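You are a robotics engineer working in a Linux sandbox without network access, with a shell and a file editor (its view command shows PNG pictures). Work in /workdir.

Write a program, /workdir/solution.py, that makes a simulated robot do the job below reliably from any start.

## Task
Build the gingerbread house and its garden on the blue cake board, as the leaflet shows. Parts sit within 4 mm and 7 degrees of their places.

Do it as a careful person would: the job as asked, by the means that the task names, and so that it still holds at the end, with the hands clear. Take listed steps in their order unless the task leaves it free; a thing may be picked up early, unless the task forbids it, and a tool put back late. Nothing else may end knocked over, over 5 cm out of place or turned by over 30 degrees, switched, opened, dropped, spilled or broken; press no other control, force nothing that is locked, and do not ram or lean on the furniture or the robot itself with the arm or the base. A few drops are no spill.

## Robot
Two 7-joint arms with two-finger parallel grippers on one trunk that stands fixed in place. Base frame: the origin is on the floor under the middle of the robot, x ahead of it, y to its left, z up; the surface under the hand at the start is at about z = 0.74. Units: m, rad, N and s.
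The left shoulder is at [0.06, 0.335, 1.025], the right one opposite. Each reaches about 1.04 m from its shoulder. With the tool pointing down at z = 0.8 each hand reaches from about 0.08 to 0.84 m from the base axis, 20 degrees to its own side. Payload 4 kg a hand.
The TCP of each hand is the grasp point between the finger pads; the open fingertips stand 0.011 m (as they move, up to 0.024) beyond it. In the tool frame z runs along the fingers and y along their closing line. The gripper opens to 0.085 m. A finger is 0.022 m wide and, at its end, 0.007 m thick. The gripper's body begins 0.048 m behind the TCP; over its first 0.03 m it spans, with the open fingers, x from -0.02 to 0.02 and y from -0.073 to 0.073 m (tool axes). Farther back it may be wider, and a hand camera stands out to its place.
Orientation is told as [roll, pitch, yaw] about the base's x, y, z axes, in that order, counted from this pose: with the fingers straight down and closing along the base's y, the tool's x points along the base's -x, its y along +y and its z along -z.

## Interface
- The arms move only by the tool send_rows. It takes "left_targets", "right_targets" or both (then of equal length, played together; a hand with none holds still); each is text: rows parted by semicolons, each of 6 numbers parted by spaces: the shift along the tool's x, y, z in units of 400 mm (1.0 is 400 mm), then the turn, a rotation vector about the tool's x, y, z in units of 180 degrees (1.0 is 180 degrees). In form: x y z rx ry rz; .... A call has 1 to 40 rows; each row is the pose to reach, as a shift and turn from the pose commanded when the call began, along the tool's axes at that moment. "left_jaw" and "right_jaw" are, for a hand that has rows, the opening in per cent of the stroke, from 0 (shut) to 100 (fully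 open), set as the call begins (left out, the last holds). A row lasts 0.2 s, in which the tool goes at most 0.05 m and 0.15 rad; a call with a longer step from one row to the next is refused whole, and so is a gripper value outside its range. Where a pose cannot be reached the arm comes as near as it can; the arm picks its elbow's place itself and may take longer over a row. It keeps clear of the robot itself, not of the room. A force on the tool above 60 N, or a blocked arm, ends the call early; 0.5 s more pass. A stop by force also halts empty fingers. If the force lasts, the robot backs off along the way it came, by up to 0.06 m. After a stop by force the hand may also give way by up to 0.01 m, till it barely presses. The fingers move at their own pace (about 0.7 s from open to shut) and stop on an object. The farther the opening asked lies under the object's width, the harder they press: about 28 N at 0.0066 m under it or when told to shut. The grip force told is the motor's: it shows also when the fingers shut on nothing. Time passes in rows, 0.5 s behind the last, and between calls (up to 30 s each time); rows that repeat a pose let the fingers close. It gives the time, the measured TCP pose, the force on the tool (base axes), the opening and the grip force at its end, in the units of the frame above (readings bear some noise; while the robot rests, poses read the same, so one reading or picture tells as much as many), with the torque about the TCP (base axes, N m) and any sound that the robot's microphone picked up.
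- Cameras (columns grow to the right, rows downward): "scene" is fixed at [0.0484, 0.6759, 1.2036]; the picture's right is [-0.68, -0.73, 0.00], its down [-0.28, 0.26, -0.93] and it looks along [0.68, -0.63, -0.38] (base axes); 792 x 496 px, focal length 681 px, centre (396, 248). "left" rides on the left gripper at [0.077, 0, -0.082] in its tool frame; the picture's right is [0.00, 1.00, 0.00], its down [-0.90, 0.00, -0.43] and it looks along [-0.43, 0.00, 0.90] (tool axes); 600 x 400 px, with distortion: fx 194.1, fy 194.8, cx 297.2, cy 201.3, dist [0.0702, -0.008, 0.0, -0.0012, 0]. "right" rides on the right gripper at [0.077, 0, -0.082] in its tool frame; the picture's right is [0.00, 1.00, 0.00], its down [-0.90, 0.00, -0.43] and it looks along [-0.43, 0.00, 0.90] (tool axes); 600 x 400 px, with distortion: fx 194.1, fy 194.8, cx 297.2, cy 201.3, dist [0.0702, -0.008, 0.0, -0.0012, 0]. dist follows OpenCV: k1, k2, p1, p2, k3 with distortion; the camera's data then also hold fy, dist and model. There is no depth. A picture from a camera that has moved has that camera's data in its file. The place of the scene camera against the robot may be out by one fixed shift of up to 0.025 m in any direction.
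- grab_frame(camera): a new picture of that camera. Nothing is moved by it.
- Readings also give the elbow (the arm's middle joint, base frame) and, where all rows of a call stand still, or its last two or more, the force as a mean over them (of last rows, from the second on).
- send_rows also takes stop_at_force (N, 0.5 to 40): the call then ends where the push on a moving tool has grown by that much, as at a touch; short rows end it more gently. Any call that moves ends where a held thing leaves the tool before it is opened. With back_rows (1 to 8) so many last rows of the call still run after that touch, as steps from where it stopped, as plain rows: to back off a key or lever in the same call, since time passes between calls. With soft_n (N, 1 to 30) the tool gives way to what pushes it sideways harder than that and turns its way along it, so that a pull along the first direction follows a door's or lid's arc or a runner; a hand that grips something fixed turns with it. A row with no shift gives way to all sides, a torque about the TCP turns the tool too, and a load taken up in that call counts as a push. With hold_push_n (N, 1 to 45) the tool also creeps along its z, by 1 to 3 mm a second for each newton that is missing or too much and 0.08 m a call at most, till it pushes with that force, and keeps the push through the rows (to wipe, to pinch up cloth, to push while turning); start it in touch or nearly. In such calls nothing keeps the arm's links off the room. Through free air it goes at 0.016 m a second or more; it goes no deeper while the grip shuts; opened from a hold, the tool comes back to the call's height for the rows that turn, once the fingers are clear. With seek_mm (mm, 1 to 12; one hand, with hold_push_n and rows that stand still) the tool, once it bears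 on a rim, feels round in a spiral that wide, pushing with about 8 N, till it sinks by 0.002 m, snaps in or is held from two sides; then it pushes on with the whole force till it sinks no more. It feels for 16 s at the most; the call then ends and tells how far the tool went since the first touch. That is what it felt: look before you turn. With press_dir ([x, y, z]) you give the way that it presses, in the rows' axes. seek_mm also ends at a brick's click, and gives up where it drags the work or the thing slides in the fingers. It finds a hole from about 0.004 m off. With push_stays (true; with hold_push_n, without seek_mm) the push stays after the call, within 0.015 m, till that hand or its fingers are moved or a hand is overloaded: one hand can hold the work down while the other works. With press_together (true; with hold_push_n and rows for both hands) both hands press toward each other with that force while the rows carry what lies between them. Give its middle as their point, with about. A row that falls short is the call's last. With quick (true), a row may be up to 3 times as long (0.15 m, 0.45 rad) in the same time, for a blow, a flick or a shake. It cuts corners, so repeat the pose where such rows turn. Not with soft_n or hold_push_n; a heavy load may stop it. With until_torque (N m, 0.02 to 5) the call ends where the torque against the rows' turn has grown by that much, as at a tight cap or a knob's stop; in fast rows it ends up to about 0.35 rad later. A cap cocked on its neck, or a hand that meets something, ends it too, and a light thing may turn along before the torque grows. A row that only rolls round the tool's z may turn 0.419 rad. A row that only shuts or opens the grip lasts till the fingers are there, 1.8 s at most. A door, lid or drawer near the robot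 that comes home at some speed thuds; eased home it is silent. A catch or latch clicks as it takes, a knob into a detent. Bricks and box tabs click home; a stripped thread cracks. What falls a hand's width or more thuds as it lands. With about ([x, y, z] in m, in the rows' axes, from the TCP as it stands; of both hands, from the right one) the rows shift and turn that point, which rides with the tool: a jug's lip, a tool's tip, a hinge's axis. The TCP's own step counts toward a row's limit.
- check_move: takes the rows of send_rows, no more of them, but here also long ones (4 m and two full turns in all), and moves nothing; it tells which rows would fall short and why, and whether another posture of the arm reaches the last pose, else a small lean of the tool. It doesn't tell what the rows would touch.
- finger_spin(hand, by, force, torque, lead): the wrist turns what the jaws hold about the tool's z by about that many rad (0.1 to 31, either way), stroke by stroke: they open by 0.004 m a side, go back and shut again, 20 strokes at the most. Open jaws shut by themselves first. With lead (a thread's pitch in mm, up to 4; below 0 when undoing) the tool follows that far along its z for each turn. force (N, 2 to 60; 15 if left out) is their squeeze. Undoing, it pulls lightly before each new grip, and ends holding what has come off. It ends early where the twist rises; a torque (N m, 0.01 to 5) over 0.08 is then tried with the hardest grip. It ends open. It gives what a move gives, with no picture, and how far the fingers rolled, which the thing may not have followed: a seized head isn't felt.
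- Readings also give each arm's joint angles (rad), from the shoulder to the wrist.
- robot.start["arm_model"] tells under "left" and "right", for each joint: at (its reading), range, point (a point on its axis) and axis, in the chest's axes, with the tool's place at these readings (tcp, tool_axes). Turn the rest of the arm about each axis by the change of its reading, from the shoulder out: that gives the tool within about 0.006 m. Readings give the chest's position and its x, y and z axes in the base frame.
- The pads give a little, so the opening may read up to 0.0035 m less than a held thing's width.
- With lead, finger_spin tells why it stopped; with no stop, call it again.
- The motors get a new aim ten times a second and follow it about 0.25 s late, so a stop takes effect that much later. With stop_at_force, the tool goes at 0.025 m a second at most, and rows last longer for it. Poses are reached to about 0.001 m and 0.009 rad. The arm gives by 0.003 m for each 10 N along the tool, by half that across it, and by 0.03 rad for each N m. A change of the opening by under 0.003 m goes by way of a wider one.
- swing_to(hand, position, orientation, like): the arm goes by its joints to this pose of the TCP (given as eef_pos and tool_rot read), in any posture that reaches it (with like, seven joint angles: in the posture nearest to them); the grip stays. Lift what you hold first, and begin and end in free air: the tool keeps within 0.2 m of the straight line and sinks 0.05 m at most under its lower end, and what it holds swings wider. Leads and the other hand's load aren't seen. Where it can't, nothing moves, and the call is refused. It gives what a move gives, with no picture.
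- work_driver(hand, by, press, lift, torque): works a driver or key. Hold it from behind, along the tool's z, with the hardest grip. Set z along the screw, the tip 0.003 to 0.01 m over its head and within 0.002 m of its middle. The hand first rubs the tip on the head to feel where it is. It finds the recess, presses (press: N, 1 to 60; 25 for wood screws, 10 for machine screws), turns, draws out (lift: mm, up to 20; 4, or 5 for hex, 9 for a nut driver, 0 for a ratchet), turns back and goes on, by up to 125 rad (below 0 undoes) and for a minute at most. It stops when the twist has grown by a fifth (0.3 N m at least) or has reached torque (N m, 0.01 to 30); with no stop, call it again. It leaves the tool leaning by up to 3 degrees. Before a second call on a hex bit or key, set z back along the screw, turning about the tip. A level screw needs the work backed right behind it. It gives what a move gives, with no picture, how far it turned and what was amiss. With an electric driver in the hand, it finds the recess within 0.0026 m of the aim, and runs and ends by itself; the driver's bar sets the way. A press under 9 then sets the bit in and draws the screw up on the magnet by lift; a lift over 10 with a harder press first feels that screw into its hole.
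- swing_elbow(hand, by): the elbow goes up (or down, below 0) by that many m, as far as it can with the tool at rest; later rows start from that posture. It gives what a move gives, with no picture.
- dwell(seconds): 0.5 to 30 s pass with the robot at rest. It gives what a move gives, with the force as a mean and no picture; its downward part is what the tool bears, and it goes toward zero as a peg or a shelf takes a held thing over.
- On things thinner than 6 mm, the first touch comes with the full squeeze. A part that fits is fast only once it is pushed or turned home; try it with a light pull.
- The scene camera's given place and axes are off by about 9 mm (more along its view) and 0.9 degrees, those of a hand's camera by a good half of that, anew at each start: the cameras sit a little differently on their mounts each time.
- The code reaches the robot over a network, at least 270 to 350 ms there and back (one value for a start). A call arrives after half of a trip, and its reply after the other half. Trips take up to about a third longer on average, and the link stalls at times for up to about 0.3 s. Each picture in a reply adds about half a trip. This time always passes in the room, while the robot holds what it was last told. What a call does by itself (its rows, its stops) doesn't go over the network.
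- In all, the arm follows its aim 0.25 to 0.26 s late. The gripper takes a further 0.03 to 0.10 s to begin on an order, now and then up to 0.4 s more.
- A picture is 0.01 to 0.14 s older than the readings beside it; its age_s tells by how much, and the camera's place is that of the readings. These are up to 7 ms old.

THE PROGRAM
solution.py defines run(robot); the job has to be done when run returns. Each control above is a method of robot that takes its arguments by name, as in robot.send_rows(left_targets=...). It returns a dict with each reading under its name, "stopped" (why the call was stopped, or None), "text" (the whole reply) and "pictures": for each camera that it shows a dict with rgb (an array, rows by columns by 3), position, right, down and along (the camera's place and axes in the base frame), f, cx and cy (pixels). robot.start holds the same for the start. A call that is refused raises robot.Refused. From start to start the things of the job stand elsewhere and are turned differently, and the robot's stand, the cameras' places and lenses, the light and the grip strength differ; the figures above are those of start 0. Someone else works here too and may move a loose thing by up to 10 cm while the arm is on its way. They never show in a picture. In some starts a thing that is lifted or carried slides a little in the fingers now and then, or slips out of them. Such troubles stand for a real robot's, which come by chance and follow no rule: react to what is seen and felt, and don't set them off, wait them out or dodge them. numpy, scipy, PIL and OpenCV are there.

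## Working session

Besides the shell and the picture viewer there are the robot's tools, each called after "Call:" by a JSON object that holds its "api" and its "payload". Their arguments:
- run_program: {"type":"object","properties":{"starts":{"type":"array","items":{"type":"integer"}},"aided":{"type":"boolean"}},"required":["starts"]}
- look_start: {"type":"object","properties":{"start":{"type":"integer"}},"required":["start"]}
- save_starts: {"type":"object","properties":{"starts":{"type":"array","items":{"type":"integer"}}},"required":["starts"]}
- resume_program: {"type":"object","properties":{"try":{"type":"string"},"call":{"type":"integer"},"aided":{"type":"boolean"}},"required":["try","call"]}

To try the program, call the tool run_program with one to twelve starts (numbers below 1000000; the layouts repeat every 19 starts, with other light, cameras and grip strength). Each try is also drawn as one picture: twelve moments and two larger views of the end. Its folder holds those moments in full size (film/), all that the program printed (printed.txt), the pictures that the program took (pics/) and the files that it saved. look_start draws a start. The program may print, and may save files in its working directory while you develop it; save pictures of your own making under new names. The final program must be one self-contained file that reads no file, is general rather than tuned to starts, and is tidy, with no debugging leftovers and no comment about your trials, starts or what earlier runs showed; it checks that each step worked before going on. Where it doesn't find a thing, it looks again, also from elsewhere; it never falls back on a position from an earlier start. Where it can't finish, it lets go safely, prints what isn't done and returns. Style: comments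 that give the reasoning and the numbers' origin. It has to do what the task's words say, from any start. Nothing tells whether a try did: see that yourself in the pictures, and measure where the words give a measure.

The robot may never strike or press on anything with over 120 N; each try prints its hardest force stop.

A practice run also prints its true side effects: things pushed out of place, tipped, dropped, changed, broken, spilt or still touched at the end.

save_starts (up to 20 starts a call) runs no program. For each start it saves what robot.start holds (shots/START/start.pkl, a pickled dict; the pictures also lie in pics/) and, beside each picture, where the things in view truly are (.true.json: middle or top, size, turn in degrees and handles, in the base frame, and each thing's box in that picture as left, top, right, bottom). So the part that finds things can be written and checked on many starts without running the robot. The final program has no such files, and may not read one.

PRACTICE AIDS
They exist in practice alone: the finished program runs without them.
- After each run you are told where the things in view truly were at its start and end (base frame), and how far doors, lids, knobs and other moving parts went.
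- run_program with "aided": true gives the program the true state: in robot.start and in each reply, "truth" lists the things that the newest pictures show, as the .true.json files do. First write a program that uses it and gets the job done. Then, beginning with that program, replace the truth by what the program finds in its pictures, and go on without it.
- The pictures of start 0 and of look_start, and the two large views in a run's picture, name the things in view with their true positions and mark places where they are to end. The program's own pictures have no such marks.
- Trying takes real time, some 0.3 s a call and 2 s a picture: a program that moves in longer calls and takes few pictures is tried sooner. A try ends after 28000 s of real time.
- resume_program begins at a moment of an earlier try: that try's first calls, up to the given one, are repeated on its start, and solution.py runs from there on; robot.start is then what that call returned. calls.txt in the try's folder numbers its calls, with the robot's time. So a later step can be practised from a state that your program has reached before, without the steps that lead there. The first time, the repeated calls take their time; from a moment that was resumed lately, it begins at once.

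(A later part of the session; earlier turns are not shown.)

```bash
cd /workdir && cat src/00_head* src/10_geo* src/50_arm* src/60_grasps*
```

```text
"""Builds the gingerbread house and its garden on the blue cake board.

The program keeps a model of every thing on the table and fits these models to the hand cameras'
pictures. For each step of the leaflet it plans a grasp that serves both at the part and at its
place (or a handover where none does), measures the held part against the board with both
cameras, lowers it by touch, and looks whether it sits before and after letting go.

Lengths are in mm and poses are 4 x 4 matrices; only the class Arm speaks the robot's units.
"""
import itertools
from contextlib import suppress
from functools import cached_property, lru_cache

import cv2
import numpy as np
from numpy.linalg import inv, norm
from scipy import ndimage
from scipy.spatial.transform import Rotation

RANDOM = np.random.default_rng(0)
X, Y, Z = np.eye(3)


class Trouble(Exception):
    """A step did not work out. The message says what was seen or felt; the point, if any, where things have changed."""

    def __init__(self, message, point=None):
        super().__init__(message)
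        self.point = point


# ------------------------------------------------------------------------------------ geometry

def unit(v):
    return v / np.maximum(norm(v, axis=-1, keepdims=True), 1e-9)


def dot(a, b):
    return np.einsum('...i,...i->...', a, b)


def pose(axes=np.eye(3), place=(0, 0, 0)):
    """A pose, or a stack of poses where the axes or the places are stacked."""
    result = np.zeros(np.broadcast_shapes(np.shape(axes)[:-2], np.shape(place)[:-1]) + (4, 4))
    result[..., :3, :3], result[..., :3, 3], result[..., 3, 3] = axes, place, 1
    return result


def shift(by):
    return pose(place=by)


def turn(vector):
    """The pose that turns about the origin by a rotation vector."""
    return pose(Rotation.from_rotvec(vector).as_matrix())


def spin(degrees, axis=Z):
    return turn(np.multiply.outer(np.radians(degrees), axis))


def frame(z, x, place=(0, 0, 0)):
    """The pose with this z axis and its x axis as near to x as can be."""
    z = unit(np.asarray(z, float))
    y = unit(np.cross(z, x))
    return pose(np.stack(np.broadcast_arrays(np.cross(y, z), y, z), -1), place)


def carried(by, points):
    """Points (n, 3) moved by a pose, or by each pose of a stack."""
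    return points @ np.swapaxes(by[..., :3, :3], -1, -2) + by[..., None, :3, 3]


def twist(step):
    """A pose as six numbers: its shift and its rotation vector."""
    return np.concatenate([step[..., :3, 3], Rotation.from_matrix(step[..., :3, :3]).as_rotvec()], -1)


def untwist(numbers):
    return shift(numbers[..., :3]) @ turn(numbers[..., 3:])


def ramp(value, zero, one):
    """Rises evenly from 0 to 1 between the two values."""
    return np.clip((value - zero) / (one - zero), 0, 1)


def spread(low, high, step):
    """The middles of equal cells, about a step wide, from low to high."""
    count = max(1, round(abs(high - low) / step))
    return low + (high - low) * (np.arange(count) + .5) / count


def along(line, step):
    """Points about a step apart on a polyline: places, directions and the length each stands for."""
    line = np.asarray(line, float)
    rows = []
    for a, b in zip(line, line[1:]):
        parts = spread(0, 1, step / norm(b - a))
        rows += [(a + t * (b - a), unit(b - a), norm(b - a) / len(parts)) for t in parts]
    return [np.array(column) for column in zip(*rows)]


def arc(centre, radius, first=0, last=360, count=13):
    angles = np.radians(np.linspace(first, last, count))
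    return [tuple(p) for p in centre + radius * np.c_[np.cos(angles), np.sin(angles)]]


def mirrored(half):
    """The whole of a symmetric line, from its right half."""
    return list(half) + [(-x, z) for x, z in half[::-1] if x]


def directions(count):
    """Unit vectors spread evenly over the sphere (a golden-angle spiral)."""
    z, angle = spread(-1, 1, 2 / count), 2.399963 * np.arange(count)
    return np.c_[np.sqrt(1 - z * z) * np.cos(angle), np.sqrt(1 - z * z) * np.sin(angle), z]


def table_of(rows, *names):
    """Stacks groups of rows into named columns; a group gives an array or one value per column."""
    columns = [[np.broadcast_to(value, (len(group[0]),) + ((3,) if name.endswith('3') else ()))
                for name, value in zip(names, group)] for group in rows]
    return {name.rstrip('3'): np.concatenate([group[k] for group in columns])
            for k, name in enumerate(names)}


# ---------------------------------------------------------------------------------------- arms

UPPER, FORE, WRIST = 420.8, 314.3, 309.5    # shoulder to elbow to wrist to TCP, from the arm model
REACH = 724                                 # farthest wrist, 11 mm short of the straight arm
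AHEAD = 85                                  # the elbow stays so far ahead of the shoulder, which else might turn over
MARGINS = np.array([12, 24, 30])            # wanted on the way: to things, to the other hand, between the links
SCATTER = .55                               # each move ends so far from the commanded place, at random
DOWN = np.diag([-1., 1., -1.])              # the tool's axes at roll, pitch and yaw 0


def gap(shape, poses, things, table=-np.inf, every=1):
    """For each pose, the shape's least distance from the table and the things (pairs of shape and pose)."""
    skin = shape.skin[::every].astype(np.float32)
    points = np.ascontiguousarray(carried(poses.astype(np.float32), skin).reshape(-1, 3).T)
    least = np.minimum(30, points[2] - table)
    corners = carried(np.reshape([at for _, at in things], (-1, 4, 4)),
                      np.reshape([other.corners for other, _ in things], (-1, 8, 3))).astype(np.float32)
    far = np.array([other.far for other, _ in things], np.float32)[:, None]
    lows, highs = corners.min(1) - far, corners.max(1) + far
    for k in np.flatnonzero(((lows < points.max(1, initial=-1e4)) & (highs > points.min(1, initial=1e4))).all(1)):
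        near = np.flatnonzero(((points > lows[k, :, None]) & (points < highs[k, :, None])).all(0))
        if len(near):
            other, at = things[k]
            least[near] = np.minimum(least[near], other.distance((points[:, near].T - at[:3, 3]) @ at[:3, :3]))
    return least.reshape(len(poses), len(skin)).min(1).astype(float)


def sweep(a, b, step, swing, rounds=0):
    """Poses in a straight line from a (left out) to b: the tool leans the shortest way and rolls about its z."""
    across = np.cross(a[:3, 2], b[:3, 2])
    lean = unit(across) * np.arctan2(norm(across), a[:3, 2] @ b[:3, 2])
    rest = inv(turn(lean) @ a) @ b
    roll = np.arctan2(rest[1, 0], rest[0, 0]) + 2 * np.pi * rounds
    way = b[:3, 3] - a[:3, 3]
    count = int(max(norm(way) / step, (norm(lean) + abs(roll)) / swing)) + 1
    shares = np.linspace(0, 1, count + 1)[1:, None]
    return shift(a[:3, 3] + shares * way) @ turn(shares * lean) @ pose(a[:3, :3]) @ turn(shares * roll * Z)


class Arm:
    """One arm with its gripper and camera, and what it holds."""

    def __init__(self, robot, name):
        self.robot, self.name, self.side = robot, name, 1 if name == 'left' else -1
        self.shoulder = 1000 * np.array(robot.start['chest position']) + (60, 335 * self.side, 0)
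        self.lens, self.whites = robot.start['pictures'][name], []
        self.mount = Body(None, MOUNT, spreads((6, 6, 9), .012))
        self.held, self.other, self.bias = None, None, NONE
        self.slack, self.unsure = NONE, SCATTER ** 2    # from the tool to the commanded place, and its variance
        self.read(robot.start)

    def read(self, reply):
        axes = Rotation.from_euler('xyz', reply[self.name + '_tool_rot']).as_matrix() @ DOWN
        self.tool = pose(axes, 1000 * np.array(reply[self.name + '_eef_pos']) + self.bias)
        self.width = 1000 * reply[self.name + '_width']
        self.joints = np.array(reply[self.name + '_joint angles'])
        self.elbow = 1000 * np.array(reply[self.name + '_elbow'])

    def picture(self):
        shot = self.robot.grab_frame(camera=self.name)['pictures'][self.name]
        tool = pose(np.c_[shot['right'], shot['down'], shot['along']], 1000 * np.array(shot['position'])) @ inv(MOUNT)
        # The camera's pose is told more finely than the tool's, whose reading is up to 1 mm beside it.
        self.bias, self.tool = self.bias + tool[:3, 3] - self.tool[:3, 3], tool
        self.whites.append(white_of(shot['rgb']))
        return self.view(tool, shot['rgb'])

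    def view(self, tool, rgb=None):
        arms = self, self.other
        return View(self, dict(zip(arms, (tool, self.other.tool))), {arm: arm.width for arm in arms}, rgb)

    # What the arm can reach. All plans are made for the posture with the elbow at its highest.

    def bones(self, tools):
        """Elbow and wrist for tool poses."""
        wrist = tools[..., :3, 3] - WRIST * tools[..., :3, 2]
        line, length = unit(wrist - self.shoulder), norm(wrist - self.shoulder, axis=-1, keepdims=True)
        ahead = np.minimum((UPPER ** 2 - FORE ** 2 + length ** 2) / (2 * length), UPPER)
        return self.shoulder + ahead * line + np.sqrt(UPPER ** 2 - ahead ** 2) * unit(Z - line[..., 2:] * line), wrist

    def posture(self, tools):
        """For tool poses: the wrist's distance from the shoulder and the angles of the last three joints.

        The distance counts as infinite near the trunk, and where the upper arm stands too nearly upright.
        """
        elbow, wrist = self.bones(tools)
        x, y, z = np.moveaxis(tools[..., :3, :3], -1, 0)
        fore, left = unit(wrist - elbow), unit(np.cross(Z, wrist - self.shoulder))
        hinge = np.cross(z, fore)
        sound = (wrist[..., 0] > 170) & (dot(elbow - self.shoulder, np.cross(left, Z)) > AHEAD)
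        return (np.where(sound, norm(wrist - self.shoulder, axis=-1), np.inf),
                self.side * np.arctan2(dot(z, left), dot(z, np.cross(left, fore))),
                np.arccos(np.clip(dot(z, fore), -1, 1)), self.side * np.arctan2(dot(hinge, x), dot(hinge, y)))

    def strain(self, tools):
        """How awkward tool poses are: about 1 near a joint's end or at a lean of 45 degrees, infinite out of reach."""
        length, twirl, bend, roll = self.posture(tools)
        lean = np.arccos(np.clip(-tools[..., 2, 2], -1, 1))
        able = (length > 280) & (length < REACH) & (abs(twirl) < 2.4) & (bend > .22) & (bend < 1.92) & (abs(roll) < 2.85)
        return np.where(able & (lean < 1.5), (lean / .8) ** 2 + .7 * ramp(length, 690, REACH) + ramp(length, 360, 280)
                        + ramp(bend, .45, .22) + .5 * ramp(abs(roll), 2.5, 2.85), np.inf)

    def spine(self, tools, elbow=None):
        """Middles of balls, 50 mm in radius, that cover the forearm and the wrist; the last two lie in the hand."""
        highest, wrist = (point[..., None, :] for point in self.bones(tools))
        elbow = highest if elbow is None else elbow
        return np.concatenate([elbow + np.linspace(0, .8, 5)[:, None] * (wrist - elbow),
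                               carried(tools, np.outer((-WRIST, -250, -190, -120, -50), Z))], -2)

    def spans(self, tools, others=None):
        """From each ball of the other arm, as it stands or at other tool poses, to each of this one; not from hand to hand."""
        other = self.other
        spines = other.spine(other.tool[None], other.elbow) if others is None else other.spine(others)
        spans = self.spine(tools)[:, :, None, None] - spines
        spans[:, -2:, :, -2:] = np.inf
        return spans.reshape(len(tools), spines.size * 10 // 3, 3)

    def crossed(self, tools, others=None):
        """At which tool poses, seen from above, the other arm lies over this one or bars the way to its own side."""
        spans = self.spans(tools, others)
        return (np.hypot(spans[..., 0], np.maximum(self.side * spans[..., 1], 0)) < 100).any(1)

    def room(self, tools, things, table, every=1, others=None):
        """For each tool pose, the three distances that MARGINS names; the other tool may be at other poses than now."""
        other = self.other
        apart = norm(self.spans(tools, others), axis=-1).min(1) - 100
        loads = [other.load(at) for at in ([other.tool] if others is None else others)]
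        things, hands = things + [pair for load in loads for pair in load[1:]], [load[0] for load in loads]
        return np.c_[np.min([gap(*pair, things, table, every) for pair in self.load(tools)], 0),
                     np.min([gap(*pair, hands, every=every) for pair in self.load(tools)], 0), apart]

    def load(self, tools):
        """The hand and what it holds, as pairs of shape and pose."""
        return [(gripper(self.width), tools)] + ([(self.held.shape, tools @ self.held.pose)] if self.held else [])

    def route(self, goal, things, table):
        """A free way to the goal as lists of row poses, one for each leg; None if none is found."""
        start = self.tool
        ends = np.array([start, goal])
        rooms = self.room(ends, things, table)
        if rooms[1].min() < 0:
            return None

        def free(leg, every):
            """Next to a tight start or goal the margins are as small as they are there."""
            away = norm(leg[:, None, :3, 3] - ends[:, :3, 3], axis=-1)
            margins = np.minimum(MARGINS, (rooms - 2 + .15 * np.maximum(away - 20, 0)[..., None]).min(1))
            return np.all(self.room(leg, things, table, every) >= margins)

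        def raised(at, level):
            return self.within(shift((level - at[2, 3]) * Z) @ at)

        def corners():
            top = max(start[2, 3], goal[2, 3])
            if not self.held:
                yield start, goal
            for level in top + np.array([0, 40, 90, 160]):
                yield start, raised(start, level), raised(goal, level), goal
            for _ in range(20):
                level = top + RANDOM.uniform(0, 120)
                # From under the other arm the way out is backward and to the arm's own side.
                a, b = (shift(RANDOM.uniform((0, 0, 0), (150, 200, 60)) @ (-at[:3, 2], self.side * Y, Z)) @ at for at in ends)
                yield start, self.within(a), self.within(b), goal
                place = (start + goal)[:3, 3] / 2 + RANDOM.uniform((-150, -150, 0), (100, 150, 150))
                via = raised(frame(-Z + RANDOM.normal(0, .3, 3), RANDOM.normal(size=3), place), max(level, place[2]))
                yield start, raised(start, level), via, raised(goal, level), goal

        # A nearly straight wrist may turn over, so a way with more bend in it is looked for first.
        for least, stops in ((least, stops) for least in (min(.4, *self.posture(ends)[2] - .05), .17) for stops in corners()):
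            legs, roll = [], self.joints[6]
            for a, b in zip(stops, stops[1:]):
                # The last joint cannot go all the way round, so of the two ways to roll only one is open.
                for rounds in (0, 1, -1):
                    leg = self.within(sweep(a, b, 17, .065, rounds))
                    length, twirl, bend, rolls = self.posture(leg)
< truncated lines 302-341 >
...s[-1] - self.tool)[:3, 3]
        if not stopped and norm(miss) < 4:
            kept = SCATTER ** 2 / (SCATTER ** 2 + unsure) if way > .01 else 1
            self.slack, self.unsure = kept * miss, kept * unsure
        return stopped

    def call(self, control, **arguments):
        """Runs a control of the robot; returns whether a force stopped it."""
        try:
            reply = getattr(self.robot, control)(**arguments)
        except self.robot.Refused as refusal:
            raise Trouble(f'the {self.name} arm refused a move: {refusal}')
        self.read(reply)
        self.other.read(reply)
        self.slack, self.unsure = NONE, SCATTER ** 2
        for arm in (self, self.other):
            if arm.held and (arm.width < 3 or 'left the tool' in (reply['stopped'] or '')):
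                raise Trouble(f'the {arm.held.shape.name} has slipped in the {arm.name} hand', arm.held.middle())
        return reply['stopped'] is not None

    def lift_elbow(self):
        """Left to itself the elbow wanders aside as the tool rolls; a nearly straight wrist bears little of that."""
        highest, wrist = self.bones(self.tool)
        circle = norm(np.cross(highest - self.shoulder, unit(wrist - self.shoulder)))
        if norm(self.elbow - highest) > min(.35, self.posture(self.tool)[2] / 3) * circle + 10:
            self.call('swing_elbow', hand=self.name, by=np.clip((highest[2] - self.elbow[2]) / 1000, .005, .4))

    def travel(self, legs):
        """Follows a route, a few rows at a time; returns False where it finds that it cannot go on.

        The arm lags and cuts corners, so it lingers at each.
        """
        poses = [self.aim] + [at for leg in legs for at in (*leg, leg[-1])][:-1]
        poses = np.concatenate([sweep(a, b, 45, .145) for a, b in zip(poses, poses[1:])])
        loads = np.cumsum(np.where(self.posture(poses)[2] < .7, 1 / 5, 1 / 11))
        for part in np.split(poses, np.searchsorted(loads, np.linspace(0, loads[-1], int(loads[-1]) + 2)[1:-1])):
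            self.lift_elbow()
            if self.robot.check_move(**self.rows(part)).get(self.name + ' hand would fall short', '').startswith('row'):
                return False
            if self.send(part) or norm((self.tool - part[-1])[:3, 3]) > 10:
                raise Trouble(f'the {self.name} arm was held up on its way')
        self.lift_elbow()
        return True

    def wound(self):
        """Whether the shoulder or the wrist has turned over, so that the plans no longer hold."""
        return self.joints[1] < 0 or abs(self.joints[2]) > 1.5 or self.joints[5] < -.1

    def swing(self, home):
        """Rises to the height of a pose in free air and swings there by the joints, into the usual posture."""
        self.line(self.within(shift(max(home[2, 3] - self.tool[2, 3], 0) * Z) @ self.tool))
        angles = Rotation.from_matrix(home[:3, :3] @ DOWN).as_euler('xyz')
        self.call('swing_to', hand=self.name, position=(home[:3, 3] / 1000).tolist(), orientation=angles.tolist(),
                  like=[-.3, .35, 0, 1.5, 0, 1.3, float(self.posture(home)[3])])

    def line(self, goal, step=15, **options):
        """Goes straight to the goal, so many mm a row; returns whether a force stopped it."""
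        poses = sweep(self.aim, goal, step, .1)
        return any(self.send(part, **options) for part in np.array_split(poses, -(-len(poses) // 40)))

    def settle(self, goal):
        """Each further move tells more of the commanded place, and may end nearer the goal."""
        for _ in range(3):
            error = twist(inv(self.tool) @ goal)
            if norm(error[:3]) + 100 * norm(error[3:]) > 1 and self.line(goal, 8):
                raise Trouble(f'the {self.name} hand met something')

    def jaws(self, width):
        if not width or abs(width - self.width) > 1.5:
            self.send([self.aim], **{self.name + '_jaw': min(width / .85, 100)})

# -------------------------------------------------------------------------------------- grasps

BACK = 45       # a hand comes to a grasp, and leaves it, from this far behind


def backed(tool, shares=1):
    return tool @ shift(-BACK * np.multiply.outer(shares, Z))


def opening(width):
    """How far the fingers open to take or leave a thing: 4.5 mm or more on each side, where they can."""
    return min(4 * np.ceil((width + 9) / 4), 85)


def pinch(shape, tips, rough=False):
    """What shutting does with the fingertips' middle at these poses: the tool's poses, the widths and the costs.

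    A rough grasp may have the part by corners and edges that friction alone keeps from turning.
    """
    patches = shape.patches(2.5, icing=False)
    step = 2.5 if rough else np.inf
    corners = shape.solids[0].corners(step) if rough or shape in (FORKED, POINTED) else np.zeros((0, 3))
    normals = np.vstack([patches['normal'], 0 * corners])
    x, y, z = np.moveaxis(carried(inv(tips).astype(np.float32), np.vstack([patches['at'], corners]).astype(np.float32)), -1, 0)
    under = (abs(x) < 9.5) & (z > -36) & (z < -.5)      # the pads, 22 by 37.5 mm, less a margin
    around = (abs(x) < 12.5) & (z < 1.2)
    ends, wider, middles, radii, square = [], [], [], [], []
    for side in (1, -1):
        end = np.where(under, side * y, -99).max(1)
        touch = under & (side * y > end[:, None] - .6)
        on_corner = touch[:, len(patches['at']):].sum(1) > 1        # the tip of a tree's tier lies flat on a pad
        touch = touch / np.maximum(touch.sum(1, keepdims=True), 1)
        middle = np.c_[dot(touch, x), dot(touch, z)]
        ends.append(end)
        wider.append(np.where(around, side * y, -99).max(1) - end)
        middles.append(middle)
        radii.append(np.sqrt(np.maximum(dot(touch, x * x + z * z) - dot(middle, middle), 0)))
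        square.append(np.maximum(side * dot(unit(touch @ normals), tips[:, :3, 1]), .96 * on_corner))
    width, middle = np.sum(ends, 0), np.mean(middles, 0)
    askew = np.maximum(norm(middles[0] - middles[1], axis=1) - np.sum(radii, 0) - 1.5, 0) / np.maximum(width, 1)
    # The two contacts must face each other, within 26 degrees of square, and nothing may reach the links or the body.
    facing = (askew < .4) & (np.max(wider, 0) < 1.3) if rough else (askew == 0) & (np.min(square, 0) > .9)
    holds = facing & (width > 5) & (width < 80.5) & (np.sum(wider, 0) < 3) & ~((abs(x) < 24) & (z < -35) | (z < -70)).any(1)
    centre = carried(inv(tips), np.average(patches['at'], 0, patches['area'])[None])[:, 0, ::2]
    cost = (5 / (np.min(radii, 0) + 2) + (10 * askew if rough else 20 * (1 - np.min(square, 0))) + np.sum(wider, 0) / 2
            + norm(middle - centre, axis=1) / 40 + width / 70
            + abs(middle[:, 0]) / 6 + 1.5 * ramp(middle[:, 1], -7, -2) + ramp(middle[:, 1], -16, -30))
    width = np.clip(width, 0, 85)
    tools = tips @ shift(np.c_[0 * width, (ends[0] - ends[1]) / 2, -fingertip(width)])
    return tools[holds], width[holds], cost[holds]


def pinches(shape, tips, rough=False):
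    """The same for many poses, a few hundred at a time to spare memory."""
    return map(np.concatenate, zip(*[pinch(shape, part, rough) for part in np.array_split(tips, len(tips) // 200 + 1)]))


@lru_cache(None)
def grasps(shape):
    """All grasps of a shape: the tool's poses in its frame, the widths, and costs that are 0 for the surest.

    Each bit of the surface is tried under a pad, from all round and at several depths.
    """
    patches = shape.patches(6.5, icing=False)
    at, normal = patches['at'], patches['normal']
    faces, others = normal[:, 1] > .999, abs(normal[:, 1]) < .999
    lines = [(at[faces], normal[faces], [12 * Z]), (at[others], normal[others], [2.7 * Z, 7 * Z, 13 * Z])]
    if shape in (DOOR, WINDOW):     # a gable that lies flat has no parallel edges near enough; foot and slope serve
        foot = others & (at[:, 2] < 1)
        lines += [(at[foot], carried(spin(angle, Y), normal[foot]), [2.7 * Z]) for angle in (-22.5, 22.5)]
    if shape in (FORKED, POINTED):
        lines.append((np.outer((25, 46, 67), Z), X[None], [2.7 * Z, 7 * Z, 13 * Z]))
    if shape is ROOF:               # the knob is short, so a leaning hand takes it with a corner of its pads
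        lines.append((shape.solids[1].b, spin(np.arange(0, 180, 15), Y)[:, :3, 0],
                      [(x, 0, z) for x in (-5, 0, 5) for z in (3, 4.5, 6)]))
    tips = []
    for k, (places, normals, offsets) in enumerate(lines):
        # The tool's y lies along the normal; its turns about that begin square to a plate. Far places
        # leave little choice of lean, so on the faces the turns from above are twice as fine.
        closing = frame(normals, np.where(abs(normals[:, 1:2]) > .99, Z, Y), places) @ spin(90, X)
        turned = (closing[:, None] @ spin(np.arange(0, 360, 15 if k else 7.5), Y)).reshape(-1, 4, 4)
        turned = turned if k else turned[(np.arange(len(turned)) % 2 == 0) | (turned[:, 2, 2] < -.7)]
        tips += [turned @ shift(offset) for offset in offsets]
    tools, widths, costs = pinches(shape, np.concatenate(tips))
    # The two sides of a grasp find it twice.
    closing = tools[:, :3, 1] * np.sign(tools[:, :3, 1] @ (1, .7, .3))[:, None]
    kept = np.unique(np.c_[tools[:, :3, 3], 20 * tools[:, :3, 2], 20 * closing].round(), axis=0, return_index=True)[1]
    return (np.concatenate([tools[kept], tools[kept] @ spin(180)]), np.tile(widths[kept], 2),
            np.tile(costs[kept] - costs.min(), 2))


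def rough_grasps(shape, at, arms, count=20000):
    """Grasps of a part that lies askew or hemmed in, tried at random from above with the fingers about level."""
    skin = carried(at, shape.skin)
    leans = spin(RANDOM.normal(0, 8, count), X) @ spin(RANDOM.normal(0, 22, count), Y)
    turns = spin(RANDOM.uniform(0, 360, count)) @ leans @ frame(-Z, X)
    # The pads' lowest corner comes to a random height, and to lie beside a random bit of the part.
    places = RANDOM.choice(skin, count) + RANDOM.normal(0, 3, (count, 3))
    places[:, 2] = RANDOM.uniform(skin[:, 2].min() - 2, skin[:, 2].max() - 2, count) + 11 * abs(turns[:, 2, 0])
    tips = shift(places) @ turns
    able = np.min([arm.strain(tips @ shift(-20 * Z)) for arm in arms], 0) < np.inf
    return tuple(pinches(shape, inv(at) @ tips[able], rough=True))


def headroom(shape, at, things, table, margin):
    """How far the shape must rise from this pose to be so far from everything."""
    lifts = np.arange(2, 120, 2.)
    return lifts[np.argmax(np.r_[gap(shape, shift(np.outer(lifts, Z)) @ at, things, table)[:-1] >= margin, True])]


def tightness(least):
    """The cost of passing things at this distance."""
    return 4 * ramp(least, 5, 0) + ramp(least, 12, 4) if least > .1 else np.inf


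class Site:
    """Where a part lies or is to go, and what each grasp of it costs an arm there.

    The poses are those that the part may have in the hand there. Each may ask for a wider opening.
    """

    def __init__(self, arm, shape, poses, things, table, holds, wider=0):
        self.arm, self.poses, self.things, self.table = arm, poses, things, table
        self.grips, self.widths = holds[:2]
        self.wider = np.broadcast_to(wider, len(poses))
        self.lift = headroom(shape, poses[0], things, table, 12) + 15
        self.tools = poses[:, None] @ self.grips
        self.strain = self.wider[:, None] / 10 + np.max(
            [arm.strain(at) for at in (self.tools, backed(self.tools), shift(self.lift * Z) @ self.tools)], 0)
        # Most grasps that meet something do so with the palm; some 50 points of it sort these out at once.
        able = np.flatnonzero(np.isfinite(self.strain))
        for part in np.array_split(able, len(able) // 5000 + 1):
            rooms = gap(PALM, self.tools.reshape(-1, 4, 4)[part], things, table, len(PALM.skin) // 50)
            self.strain.flat[part[rooms < 0]] = np.inf
        self.least, self.best = self.strain.min(0), {}

    def cost(self, k):
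        """The cost of grasp k, in the best of the poses; best[k] then tells which that is."""
        if k not in self.best:
            best = np.inf, 0
            for twin in np.argsort(self.strain[:, k])[:10]:
                if self.strain[twin, k] < best[0]:
                    best = min(best, (self.strain[twin, k] + tightness(self.room(twin, k)), twin))
            self.best[k] = best
        return self.best[k][0]

    def room(self, twin, k):
        tool, wide = self.tools[twin, k], gripper(opening(self.widths[k] + self.wider[twin]))
        shares = np.array([0, .3, .6, 1])
        least = np.inf
        for hand, tools, every in ((wide, tool[None], 5), (wide, backed(tool, shares), 1),
                                   (gripper(self.widths[k]), shift(np.outer(shares, self.lift * Z)) @ tool, 1)):
            if least > 0:
                least = min(least, gap(hand, tools, self.things, self.table, every).min())
        return least


class Meeting:
    """What each grasp of a part costs while the other hand has it by a given grasp."""

    def __init__(self, shape, grip, width):
        self.grip, self.width = grip, width
        self.grips, self.widths, _ = grasps(shape)
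        # Below 55 degrees the wrists meet; beyond 140 the hands would have to lie level.
        angle = np.degrees(np.arccos(np.clip(self.grips[:, :3, 2] @ grip[:3, 2], -1, 1)))
        apart = norm(self.grips[:, :3, 3] + 10 * self.grips[:, :3, 2] - grip[:3, 3] - 10 * grip[:3, 2], axis=1)
        self.least = np.where((angle > 55) & (angle < 145), 2 * ramp(angle, 90, 145) + ramp(apart, 50, 10), np.inf)

    def cost(self, k):
        return self.least[k] + tightness(self.room(self.grips[k], self.widths[k]) - 2)

    def room(self, grip, width):
        """The least distance between the hands, as the second comes and as the first leaves."""
        hands = (self.grip, self.width), (grip, width)
        least = np.inf
        for every, shares in ((5, [0]), (1, [0, .3, .6, 1])):
            for (moving, wide), (still, held) in (hands, hands[::-1]):
                if least > 2:
                    least = min(least, gap(gripper(opening(wide)), backed(moving, shares), [(gripper(held), still)], every=every).min())
        return least


def cheapest(own, sites, patience=700):
    """The cost and number of the grasp that costs least at all the sites together; the cost is infinite if none serves."""
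    bounds = own + sum(site.least for site in sites)
    order = np.argsort(bounds)[:np.isfinite(bounds).sum()]
    best = np.inf, 0
    # After the most promising ones a thinned choice will do, since neighbours are much alike.
    for k in np.r_[order[:300], order[300::len(order) // patience + 1]]:
        total, rest = own[k], bounds[k] - own[k]
        for site in sites:
            if total + rest < best[0]:
                total, rest = total + site.cost(k), rest - site.least[k]
            else:
                total = np.inf
        best = min(best, (total, k))
    return best
```

```bash
cd /workdir && cat src/70_scene* && cat exp/hooks.py
```

```text
# --------------------------------------------------------------------------------------- scene

# Each hand's first look round, as the left one makes it: the TCP, the camera's bearing from it and the
# tool's lean away from the robot. All are above the leaflet's top and, together, show each spot twice.
SURVEY = [((450, 170, 1010), 270, 0), ((620, 330, 1020), 270, 0), ((470, 450, 1010), 280, 0), ((640, 420, 1020), 20, 0),
          ((490, 380, 1010), 90, 0), ((620, 170, 1030), 90, 25), ((500, -20, 1020), 90, 10)]
TABLE_ZONE = (280, -750), (1020, 750)
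KIT = [WALL, DOOR, WINDOW, ROOF, FORKED, POINTED, FENCE, GATE, LOLLIPOP, WALL, ROOF, FORKED, POINTED, FENCE, LOLLIPOP, CHIMNEY]


class Scene:
    """What stands on the table, and the ways to find it out."""

    def __init__(self, robot):
        self.arms = left, right = Arm(robot, 'left'), Arm(robot, 'right')
        left.other, right.other = right, left
        self.table, self.bodies, self.known = 740, [], False
        self.board = self.first_place = None

    def things(self, *but):
        return [(body.shape, body.pose) for body in self.bodies if body.arm is None and body not in but]

    def parts(self):
        """The parts that no hand holds."""
        return [body for body in self.bodies if body.shape in PARTS and body.arm is None]

    def missing(self):
        shapes = [body.shape for body in self.bodies]
        return [shape for k, shape in enumerate(KIT) if KIT[:k].count(shape) >= shapes.count(shape)]

    def nearer_arm(self, point):
        """The arm that is to look at a point: one with a free hand, and of two the nearer."""
        return min(self.arms, key=lambda arm: (arm.held is not None, norm(arm.shoulder - point)))

    def reach(self, arm, goal):
        """Takes the tool to a pose by a free way; returns False if there is none."""
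        for _ in range(3):
            legs = arm.route(goal, self.things(), self.table)
            if legs is None or arm.travel(legs):
                return legs is not None
            self.unwind()
        return False

    def go(self, arm, goal):
        """Takes the tool to a pose; the other arm makes room if it must and holds nothing."""
        if not (self.reach(arm, goal) or self.park(arm.other) and self.reach(arm, goal)):
            raise Trouble(f'the {arm.name} arm has no free way')

    def home(self, arm):
        """A place on the arm's own side, high above everything."""
        return frame(-Z, X, (400, 600 * arm.side, 980))

    def park(self, arm):
        """Takes an empty hand home, after the other if that is in its way; returns whether it moved."""
        def homeward(arm):
            home = self.home(arm)
            legs = not arm.held and norm((arm.tool - home)[:3, 3]) > 20 and arm.route(home, self.things(), self.table)
            return legs and arm.travel(legs)

        went = homeward(arm)
        return bool(homeward(arm.other) and homeward(arm) if went is None else went)

    def make_room(self, arm, busy):
        """Sends the other hand away if it is in the way of the arm at these poses."""
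        if not len(self.clear(arm.other, arm.other.tool[None], self.table, busy)):
            self.park(arm.other)

    def unwind(self):
        """Gets both arms back into the posture that all plans are made for."""
        for arm in self.arms:
            if arm.wound():
                with suppress(Trouble):
                    self.park(arm.other)
                    self.park(arm)
                arm.swing(self.home(arm))

    def survey(self):
        views = []
        for arm in self.arms:
            if not arm.held:
                self.park(arm.other)
                for place, bearing, lean in SURVEY:
                    tool = shift(np.multiply(place, (1, arm.side, 1))) @ spin(-lean, Y) @ spin(bearing * arm.side) @ frame(-Z, X)
                    if self.reach(arm, tool):
                        arm.jaws(85)
                        views.append(arm.picture())
        return views

    def viewpoints(self, arm, target, near, far, floor, busy=None):
        """Tool poses that are free and have the target in the part of the picture that the fingers leave open.

        They keep clear of the other arm at the busy poses, if given. Those that are easy to get to come first.
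        """
        count = 3000
        turns = frame(RANDOM.normal(0, .55, (count, 3)) * (1, 1, 0) - Z, RANDOM.normal(size=(count, 3)))
        rays = unit(RANDOM.uniform((-.8, -.55, 1), (.8, 0, 1), (count, 3))) * RANDOM.uniform(near, far, (count, 1))
        tools = shift(target - carried(turns @ arm.mount.pose, rays[:, None])[:, 0]) @ turns
        _, _, bend, roll = arm.posture(tools)
        effort = arm.strain(tools) / 2 + abs(roll - arm.joints[6]) / 3 + ramp(bend, .8, .5) + RANDOM.uniform(0, 2, count)
        effort[(tools[:, 2, 3] < floor + 25) | (bend < .45) | arm.crossed(tools, busy)] = np.inf
        return self.clear(arm, tools[np.argsort(effort)[:min(300, np.isfinite(effort).sum())]], floor, busy)

    def clear(self, arm, tools, floor, busy=None):
        """Those of the tool poses that have more than the margins, and from which neither arm traps the other."""
        tools = tools[~arm.crossed(tools, busy)]
        for every in (11, 2):
            tools = tools[np.all(arm.room(tools, self.things(), floor, every, busy) > MARGINS + (2, 4, 15), axis=1)]
        return tools

    def visit(self, arm, tools):
        """Takes a picture from the first of these poses that the arm gets to."""
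        for tool in tools[:8]:
            if np.array_equal(tool, arm.tool) or self.reach(arm, tool):
                return arm.picture()
        raise Trouble(f'the {arm.name} hand finds no place to look from')

    def look_round(self, arm, target, near, views):
        """Looks at a point from as different a side and with as different a turn of the hand as can be.

        The hand stays higher than a gable, since it is not known where things are.
        """
        self.park(arm.other)
        tools = self.viewpoints(arm, target, near, 1.45 * near, self.table + 110)
        if len(tools) < 5:
            tools = np.concatenate([tools, self.viewpoints(arm, target, 1.4 * near, 2.5 * near, self.table + 110)])
        new = [np.min([norm(eye[:3, 3] - view.camera[:3, 3]) / near + norm(eye[:3, :3] - view.camera[:3, :3]) / 2
                       for view in views if view.arm is arm] or [0]) for eye in tools @ arm.mount.pose]
        return self.visit(arm, tools[np.argsort(np.negative(new), kind='stable')])

    def look_at(self, arm, body, busy=None, stay=False):
        """Looks at a body from where a picture adds most to what is known of it; that may be where the hand is."""
        if busy is None:
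            self.park(arm.other)
        near = 90 + .6 * body.shape.radius
        tools = self.viewpoints(arm, body.middle(), near, near + 90, self.table + 20, busy)[:25]
        if len(tools) < 10:
            tools = np.concatenate([tools, self.viewpoints(arm, body.middle(), near + 60, near + 250, self.table + 20, busy)[:15]])
        if stay:
            tools = np.concatenate([self.clear(arm, arm.tool[None], self.table, busy), tools])
        blurs = [foreseen(arm.view(tool), body, self.bodies) for tool in tools]
        return self.visit(arm, tools[np.argsort(blurs * np.linspace(1, 1.3, len(tools)))])

    def inspect(self, arm, body, sharp, views=(), busy=None):
        """Looks at a part till its pose is known to so many mm, three times at most; returns the views."""
        views, known = list(views), (body.pose, body.doubt)
        for count in range(3):
            views.append(self.look_at(arm, body, busy, stay=not any(view.arm is arm for view in views)))
            hint, (body.pose, body.doubt) = body.pose if count else None, known
            seen = measure(body, views, self.bodies, hint)
            if seen and blur_of(body.shape, body.doubt) < sharp * (1 + .4 * count):
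                break
            if not seen:
                self.audit(views[-1:])
        if not seen:
            raise Trouble(f'the {body.shape.name} is not seen where it should be', body.middle())
        return views

    def audit(self, views):
        """Makes sure that no part has left its place; 150 square pixels are about a tenth of a fence seen from near."""
        for body in self.parts():
            colours, area = credit(body, views, self.bodies)
            if colours < -.55 and area > 150:
                raise Trouble(f'the {body.shape.name} is no longer where it was', body.middle())

    def over(self, base, at, point, rim=0):
        """Whether a point is over the board or a rack at this pose."""
        return np.all(abs(carried(inv(at), point[None])[0] - base.shape.middle)[:2] < np.ptp(base.shape.box, axis=0)[:2] / 2 + rim)

    def carry(self, base, before):
        """Takes along what stood on the board or a rack when that has moved."""
        for body in self.parts():
            if self.over(base, before, body.middle()):
                body.pose = base.pose @ inv(before) @ body.pose

    def follow(self, base, views):
        """Fits the board or a rack anew, since a touch may shift it; returns False if it is not there."""
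        before = base.pose
        base.loosen((3, 3, .4), (.001, .001, .02))
        shown, share = fit(views, [base], self.bodies)[0]
        if share < .45 or shown < 30:
            base.pose = before
        self.carry(base, before)
        return share >= .45 or shown < 30

    def calibrate(self, views):
        """Fits the board and both cameras' mounts together; the board may lie either way round."""
        mounts = [arm.mount for arm in self.arms]
        results = []
        for at in self.board.pose @ spin([0, 180]):
            for shape, reaches in ((BARE_BOARD, (24, 16, 12, 8, 5, 3)), (BOARD, (4, 3, 2, 2))):
                board = Body(shape, at, spreads((20, 20, 3), (.003, .003, .1)))
                for mount in mounts:
                    mount.pose, mount.doubt = MOUNT if shape is BARE_BOARD else mount.pose, spreads((6, 6, 9), .012)
                _, share = fit(views, [board], [], reaches, mounts)[0]
                at = board.pose
            results.append((share, at, [mount.pose for mount in mounts]))
        share, self.board.pose, poses = max(results, key=lambda result: result[0])
        for mount, at in zip(mounts, poses):
            mount.pose = at
        for view in views:
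            view.wobble.pose = np.eye(4)
        return share > .65

    def explore(self):
        """Finds the board, the cameras' true places, the leaflet, the racks and all parts."""
        self.bodies = []
        views = self.survey()
        self.board = search_base(BARE_BOARD, views, [], self.table)
        if not self.board:
            raise Trouble('the cake board is not to be seen')
        self.board.shape, centre = BOARD, self.board.pose[:3, 3]
        # Till it is found, the leaflet is taken to stand right behind the board.
        self.bodies = [leaflet(shift((carried(self.board.pose, BOARD.keys)[:, 0].max(), centre[1], self.table)), 400)]
        close = []
        for arm in self.arms[::-1]:
            for _ in range(4):
                close.append(self.look_round(arm, centre, 190, close))
        if not self.calibrate(close + nearest_views(views, centre, 4)):
            raise Trouble('the cake board does not look as it should')
        self.first_place, self.table = self.board.pose[:3, 3], self.board.pose[2, 3] - 12.5
        views += close
        card = find_leaflet(nearest_views(views, centre + (220, 0, 100), 12), self.table)
        for arm in self.arms * 3:
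            if not card:
                views.append(self.look_round(arm, centre + (220, 0, 100), 300, views))
                card = find_leaflet(nearest_views(views, centre + (220, 0, 100), 20), self.table)
        self.bodies = [self.board, card or self.bodies[0]]
        for rack, packed in PACKED.items():
            found = search_base(rack, views, self.bodies, self.table)
            if found:
                self.bodies += [found] + [Body(shape, found.pose @ at) for shape, at in packed]
        self.update(views)
        self.known = True

    def recount(self, point):
        """Brings all poses up to date and finds what is missing, looking ever farther from the point."""
        spots = [point] + [body.middle() for body in self.bodies if body.shape in BASES]
        views = []
        for spot in [point, None, *spots]:
            if spot is None:
                views += self.survey()
            else:
                arm = self.nearer_arm(spot + RANDOM.normal(0, 100, 3) * bool(views))
                for _ in range(3):
                    views.append(self.look_round(arm, spot * (1, 1, 0) + (self.table + 20) * Z, 210, views))
            views = views[-24:]
            self.update(views, point if spot is None else spot)
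            if not self.missing():
                return
        raise Trouble(f'the {self.missing()[0].name} is not to be seen', point)

    def update(self, views, point=None):
        """Fits all that the pictures show, and searches them for the parts that they do not bear out."""
        for base in [body for body in self.bodies if body.shape in BASES]:
            near = nearest_views(views, base.middle(), 5)
            if len(near) > 1 and not self.follow(base, near):
                before, found = base.pose, search_base(base.shape, views, [], self.table)
                if found and norm((found.pose - before)[:3, 3]) < 150:
                    base.pose = found.pose
                    self.carry(base, before)
        unsure = []
        for body in self.parts():
            near = nearest_views(views, body.middle(), 4)
            if credit(body, near, self.bodies)[1] > 150:
                body.loosen(*((2, .03) if body.seat is None else (1.2, .02)))
                if not measure(body, near, self.bodies):
                    unsure += [body] if credit(body, near, self.bodies)[0] > 0 else []
                    self.bodies.remove(body)
        # Near the point a part may lie on top of others; elsewhere it lies on the table or a rack.
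        for low, high, height in ([] if point is None else [(point[:2] - 200, point[:2] + 200, 110)]) + [(*TABLE_ZONE, 50)]:
            for shape in self.missing():
                body = search(shape, views, self.bodies, (*low, self.table + 4), (*high, self.table + height), self.table)
                self.bodies += [body] if body else []
        for body in unsure:     # too unclear to fit, but its colours are there, and it is nowhere else
            self.bodies += [body] if body.shape in self.missing() else []
# ---- practice hooks
import time, pickle, os, traceback, resource, functools
np.set_printoptions(suppress=True,linewidth=220,precision=2)
_F=None; _T0=time.time(); _N=[0,0,0.]; _STORE={}
def log(*a):
    global _F
    _F=_F or open('log.txt','w')
    _F.write('[%d r%.0f c%.0f s%.0f] '%(_N[0],time.time()-_T0,time.process_time(),_N[2])+' '.join(map(str,a))+'\n'); _F.flush()
class Enough(BaseException): pass
def print(*a):
    log('PRINT',*a); _STORE['tr']=_STORE.get('tr',0)+1
    if _STORE['tr']>TROUBLES: raise Enough()
TROUBLES,MINUTES=14,100
def ps(m): return '%s z%s x%s'%(m[:3,3].round(1),m[:3,2],m[:3,0])
def tw(m): return (twist(m)*np.repeat((1,57.3),3)).round(1)
def _chk(h,k):
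    j=_STORE['job']; a=j.arms[h=='right']; P=a.aim@untwist(np.array([x.split() for x in k[h+'_targets'].split(';')],float)*np.repeat((400,np.pi),3))
    log('ROOM',a.room(P,j.things(),j.table).round().T.tolist(),'elbow off',[norm(x.elbow-x.bones(x.tool)[0]).round() for x in j.arms],a.joints)
    pickle.dump((h,P,[(x.tool,x.joints,x.elbow) for x in j.arms]),open('chk%d.pkl'%_N[0],'wb'))
class Spy:
    def __init__(s,r): s.r=r; s.start=r.start; s.Refused=r.Refused
    def __getattr__(s,n):
        def f(**k):
            if time.time()-_T0>60*MINUTES: raise Enough()
            r=getattr(s.r,n)(**k); _N[0]+=1; _N[2]=r.get('time',_N[2])
            h=k.get('hand') or k.get('camera') or ('left' if 'left_targets' in k else 'right')
            if n=='grab_frame': _STORE['truth']=r.get('truth')
            elif n=='check_move':
                if str(r.get(h+' hand would fall short')).startswith('row'): log('CHECK',r['text']); _chk(h,k)
            else:
                snd=[l for l in r['text'].split('\n') if 'sound' in l.lower() or 'thud' in l]
                log('   .',n,h,str(k.get(h+'_targets','')).count(';')+1,{a:np.round(b,2).tolist() for a,b in k.items() if 'targets' not in a and a!='hand'} or '',np.array(r[h+'_eef_pos'])*1000,'q',np.array(r[h+'_joint angles']),'F',r[h+'_ft_force'],'w',r[h+'_width'],(r['stopped'] or '')[-150:],snd or '')
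            return r
        return f
_pic=Arm.picture
def _picture(s):
    v=_pic(s); v.n=_N[1]; _N[1]+=1
    pickle.dump(dict(arm=s.name,tools={a.name:t for a,t in v.tools.items()},widths={a.name:a.width for a in v.tools},rgb=v.rgb,mounts={a.name:a.mount.pose for a in v.tools},white=np.nanmedian(s.whites,axis=0),truth=_STORE.get('truth'),
        bodies=snap()),open('v%03d.pkl'%v.n,'wb'))
    log('  pic',v.n,s.name); return v
Arm.picture=_picture
def snap():
    j=_STORE['job']; return [(b.shape.name,b.pose,b.arm and b.arm.name,b.shape.box) for b in j.bodies]
def save_state():
    j=_STORE['job']
    pickle.dump(dict(bodies=snap(),doubts=[b.doubt for b in j.bodies],table=j.table,mounts={a.name:a.mount.pose for a in j.arms},whites={a.name:a.whites for a in j.arms},bias={a.name:a.bias for a in j.arms},n=list(_N),lens=_STORE['lens']),open('state%04d.pkl'%_N[0],'wb'))
def begin(robot,cls,state=None):
    r=Spy(robot)
    if state:
        p=pickle.load(open(state,'rb')); r.start=dict(r.start); r.start['pictures']=p['lens']; r.start.setdefault('chest position',[0,0,1.025]); _N[:]=p['n']
    j=_STORE['job']=cls(r); _STORE['lens']={h:{k:(v if k!='rgb' else np.zeros((400,600,0))) for k,v in r.start['pictures'][h].items()} for h in('left','right')}
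    pickle.dump(_STORE['lens'],open('lens.pkl','wb'))
    if state:
        A={a.name:a for a in j.arms}; named={s.name:s for s in PARTS+[BOARD,RACK,TRAY]}
        for h,a in A.items(): a.mount.pose=p['mounts'][h]; a.whites=p['whites'][h]; a.bias=p['bias'][h]; a.read(r.start)
        for (name,at,arm,box),d in zip(p['bodies'],p['doubts']):
            b=leaflet(at,box[1,1]) if name=='leaflet' else Body(named[name],at,d)
            if arm: b.arm=A[arm]; A[arm].held=b
            j.bodies.append(b)
        j.board=j.bodies[0]; j.first_place=j.board.pose[:3,3]+40*X; j.table=p['table']; j.known=True
    return j
def finish():
    j=_STORE['job']
    log('SEATS',[(b.shape.name[:6],round(float(j.misfit(b,b.seat)),2)) for b in j.parts() if b.seat is not None])
    log('END; open',[s.name for s,_ in sum(j.open_places(),[])],'memory MB',resource.getrusage(0).ru_maxrss//1024); pickle.dump(dict(bodies=snap(),table=j.table,mounts={a.name:a.mount.pose for a in j.arms}),open('end.pkl','wb'))
def wrap(cls,name,show=lambda a,r:'',before=None):
    f=getattr(cls,name) if cls else globals()[name]
    def g(*a,**k):
        t=time.process_time()
        if before: before(a)
        r=f(*a,**k)
        m=show(a,r)
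        if m is not None: log(name,*(m if isinstance(m,tuple) else (m,)),'(%.1fs)'%(time.process_time()-t))
        return r
    setattr(cls,name,g) if cls else globals().__setitem__(name,g)
wrap(None,'search',lambda a,r:(a[0].name,r and ps(r.pose)))
wrap(None,'search_base',lambda a,r:(a[0].name,r and ps(r.pose)))
wrap(None,'find_leaflet',lambda a,r:(len(a[0]),r and (ps(r.pose),r.shape.box[1,1])))
wrap(Scene,'calibrate',lambda a,r:(r,ps(a[0].board.pose),[twist(inv(MOUNT)@x.mount.pose)*np.repeat((1,1000),3) for x in a[0].arms]))
wrap(Arm,'route',lambda a,r:None if r else (a[0].name,'NONE',ps(a[1])))
wrap(None,'fit',lambda a,r:_STORE.__setitem__('fit',r))
wrap(None,'measure',lambda a,r:(a[0].shape.name,r,[v.n for v in a[1]],'moved',tw(inv(_STORE['was'])@a[0].pose),'blur %.2f'%blur_of(a[0].shape,a[0].doubt),'fit %d %.2f'%_STORE['fit'][0],'credit %.2f %d'%credit(a[0],a[1],a[2])),lambda a:_STORE.__setitem__('was',a[0].pose))
wrap(Scene,'follow',lambda a,r:(a[1].shape.name,r,[v.n for v in a[2]],'moved',tw(inv(_STORE['was'])@a[1].pose),np.array(_STORE['fit']).ravel()),lambda a:_STORE.__setitem__('was',a[1].pose))
def _aud(a):
    c=[(credit(b,a[1],a[0].bodies),b.shape.name) for b in a[0].parts()]; c=[(n,round(float(x),2),int(y)) for (x,y),n in c if x<.15 and y>100]
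    if c: log('audit',[v.n for v in a[1]],c)
wrap(Scene,'audit',lambda a,r:None,_aud)
wrap(Job,'choose',lambda a,r:(a[1].name,'%.1f'%r[0],r[2].name))
wrap(Job,'take',lambda a,r:('got %.1f'%a[1].width),lambda a:log('TAKE',a[1].name,a[2].shape.name,'w%.1f'%a[4],'at',a[3][:3,3].round(),'z',a[3][:3,2],'y',a[3][:3,1].round(1),'lean %.0f'%np.degrees(np.arccos(-(a[2].place()@a[3])[2,2])),'wider',a[5:6],'HANDOVER' if a[2].arm else '',a[2].middle().round()))
def _mis(a):
    j=a[0]; b=a[1].held
    if b.arm is a[1] and b.shape is not BOARD:
        pl=min((p for st in STEPS for s,p in st if s is b.shape),key=lambda p:j.misfit(b,p)); _STORE['put']=b,pl; log('RELEASE',b.shape.name,_err(j,b,pl))
def _err(j,b,pl):
    e=inv(j.board.pose@pl@b.shape.alike)@b.place(); e=e[np.argmin(norm(twist(e)[:,3:],axis=1))]; return '%.2f %s'%(j.misfit(b,pl),tw(e))
wrap(Job,'let_go',lambda a,r:None,_mis)
wrap(Job,'put',lambda a,r:None if a[1].held or not a[3] else ('SITS',_STORE['put'][0].shape.name,_err(a[0],*_STORE['put'])),lambda a:log('PUT',a[1].name,a[1].held.shape.name,a[2][:3,3]))
wrap(Job,'advance',lambda a,r:None,lambda a:(a[0].arms[0].call('dwell',seconds=.5) if os.environ.get('X') else None,save_state()))
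wrap(Job,'draw_board',lambda a,r:ps(a[0].board.pose) if r else None)
wrap(Job,'easiest',lambda a,r:(a[1].shape.name,len(a[2][0]),'%.1f'%r[0],r[2].arm.name))
wrap(Job,'hemmer',lambda a,r:(r and r.shape.name,))
wrap(Job,'aside',lambda a,r:(a[1].shape.name,ps(a[0].board.pose@r)))
wrap(Arm,'swing',lambda a,r:(a[0].name,a[0].joints))
wrap(Job,'recount',lambda a,r:'done',lambda a:log('RECOUNT',a[1].round()))
def run(robot,state=None):
    j=begin(robot,Job,state)
    try:
        j.build(); j.finish()
    except BaseException: log(traceback.format_exc())
    finish()
```

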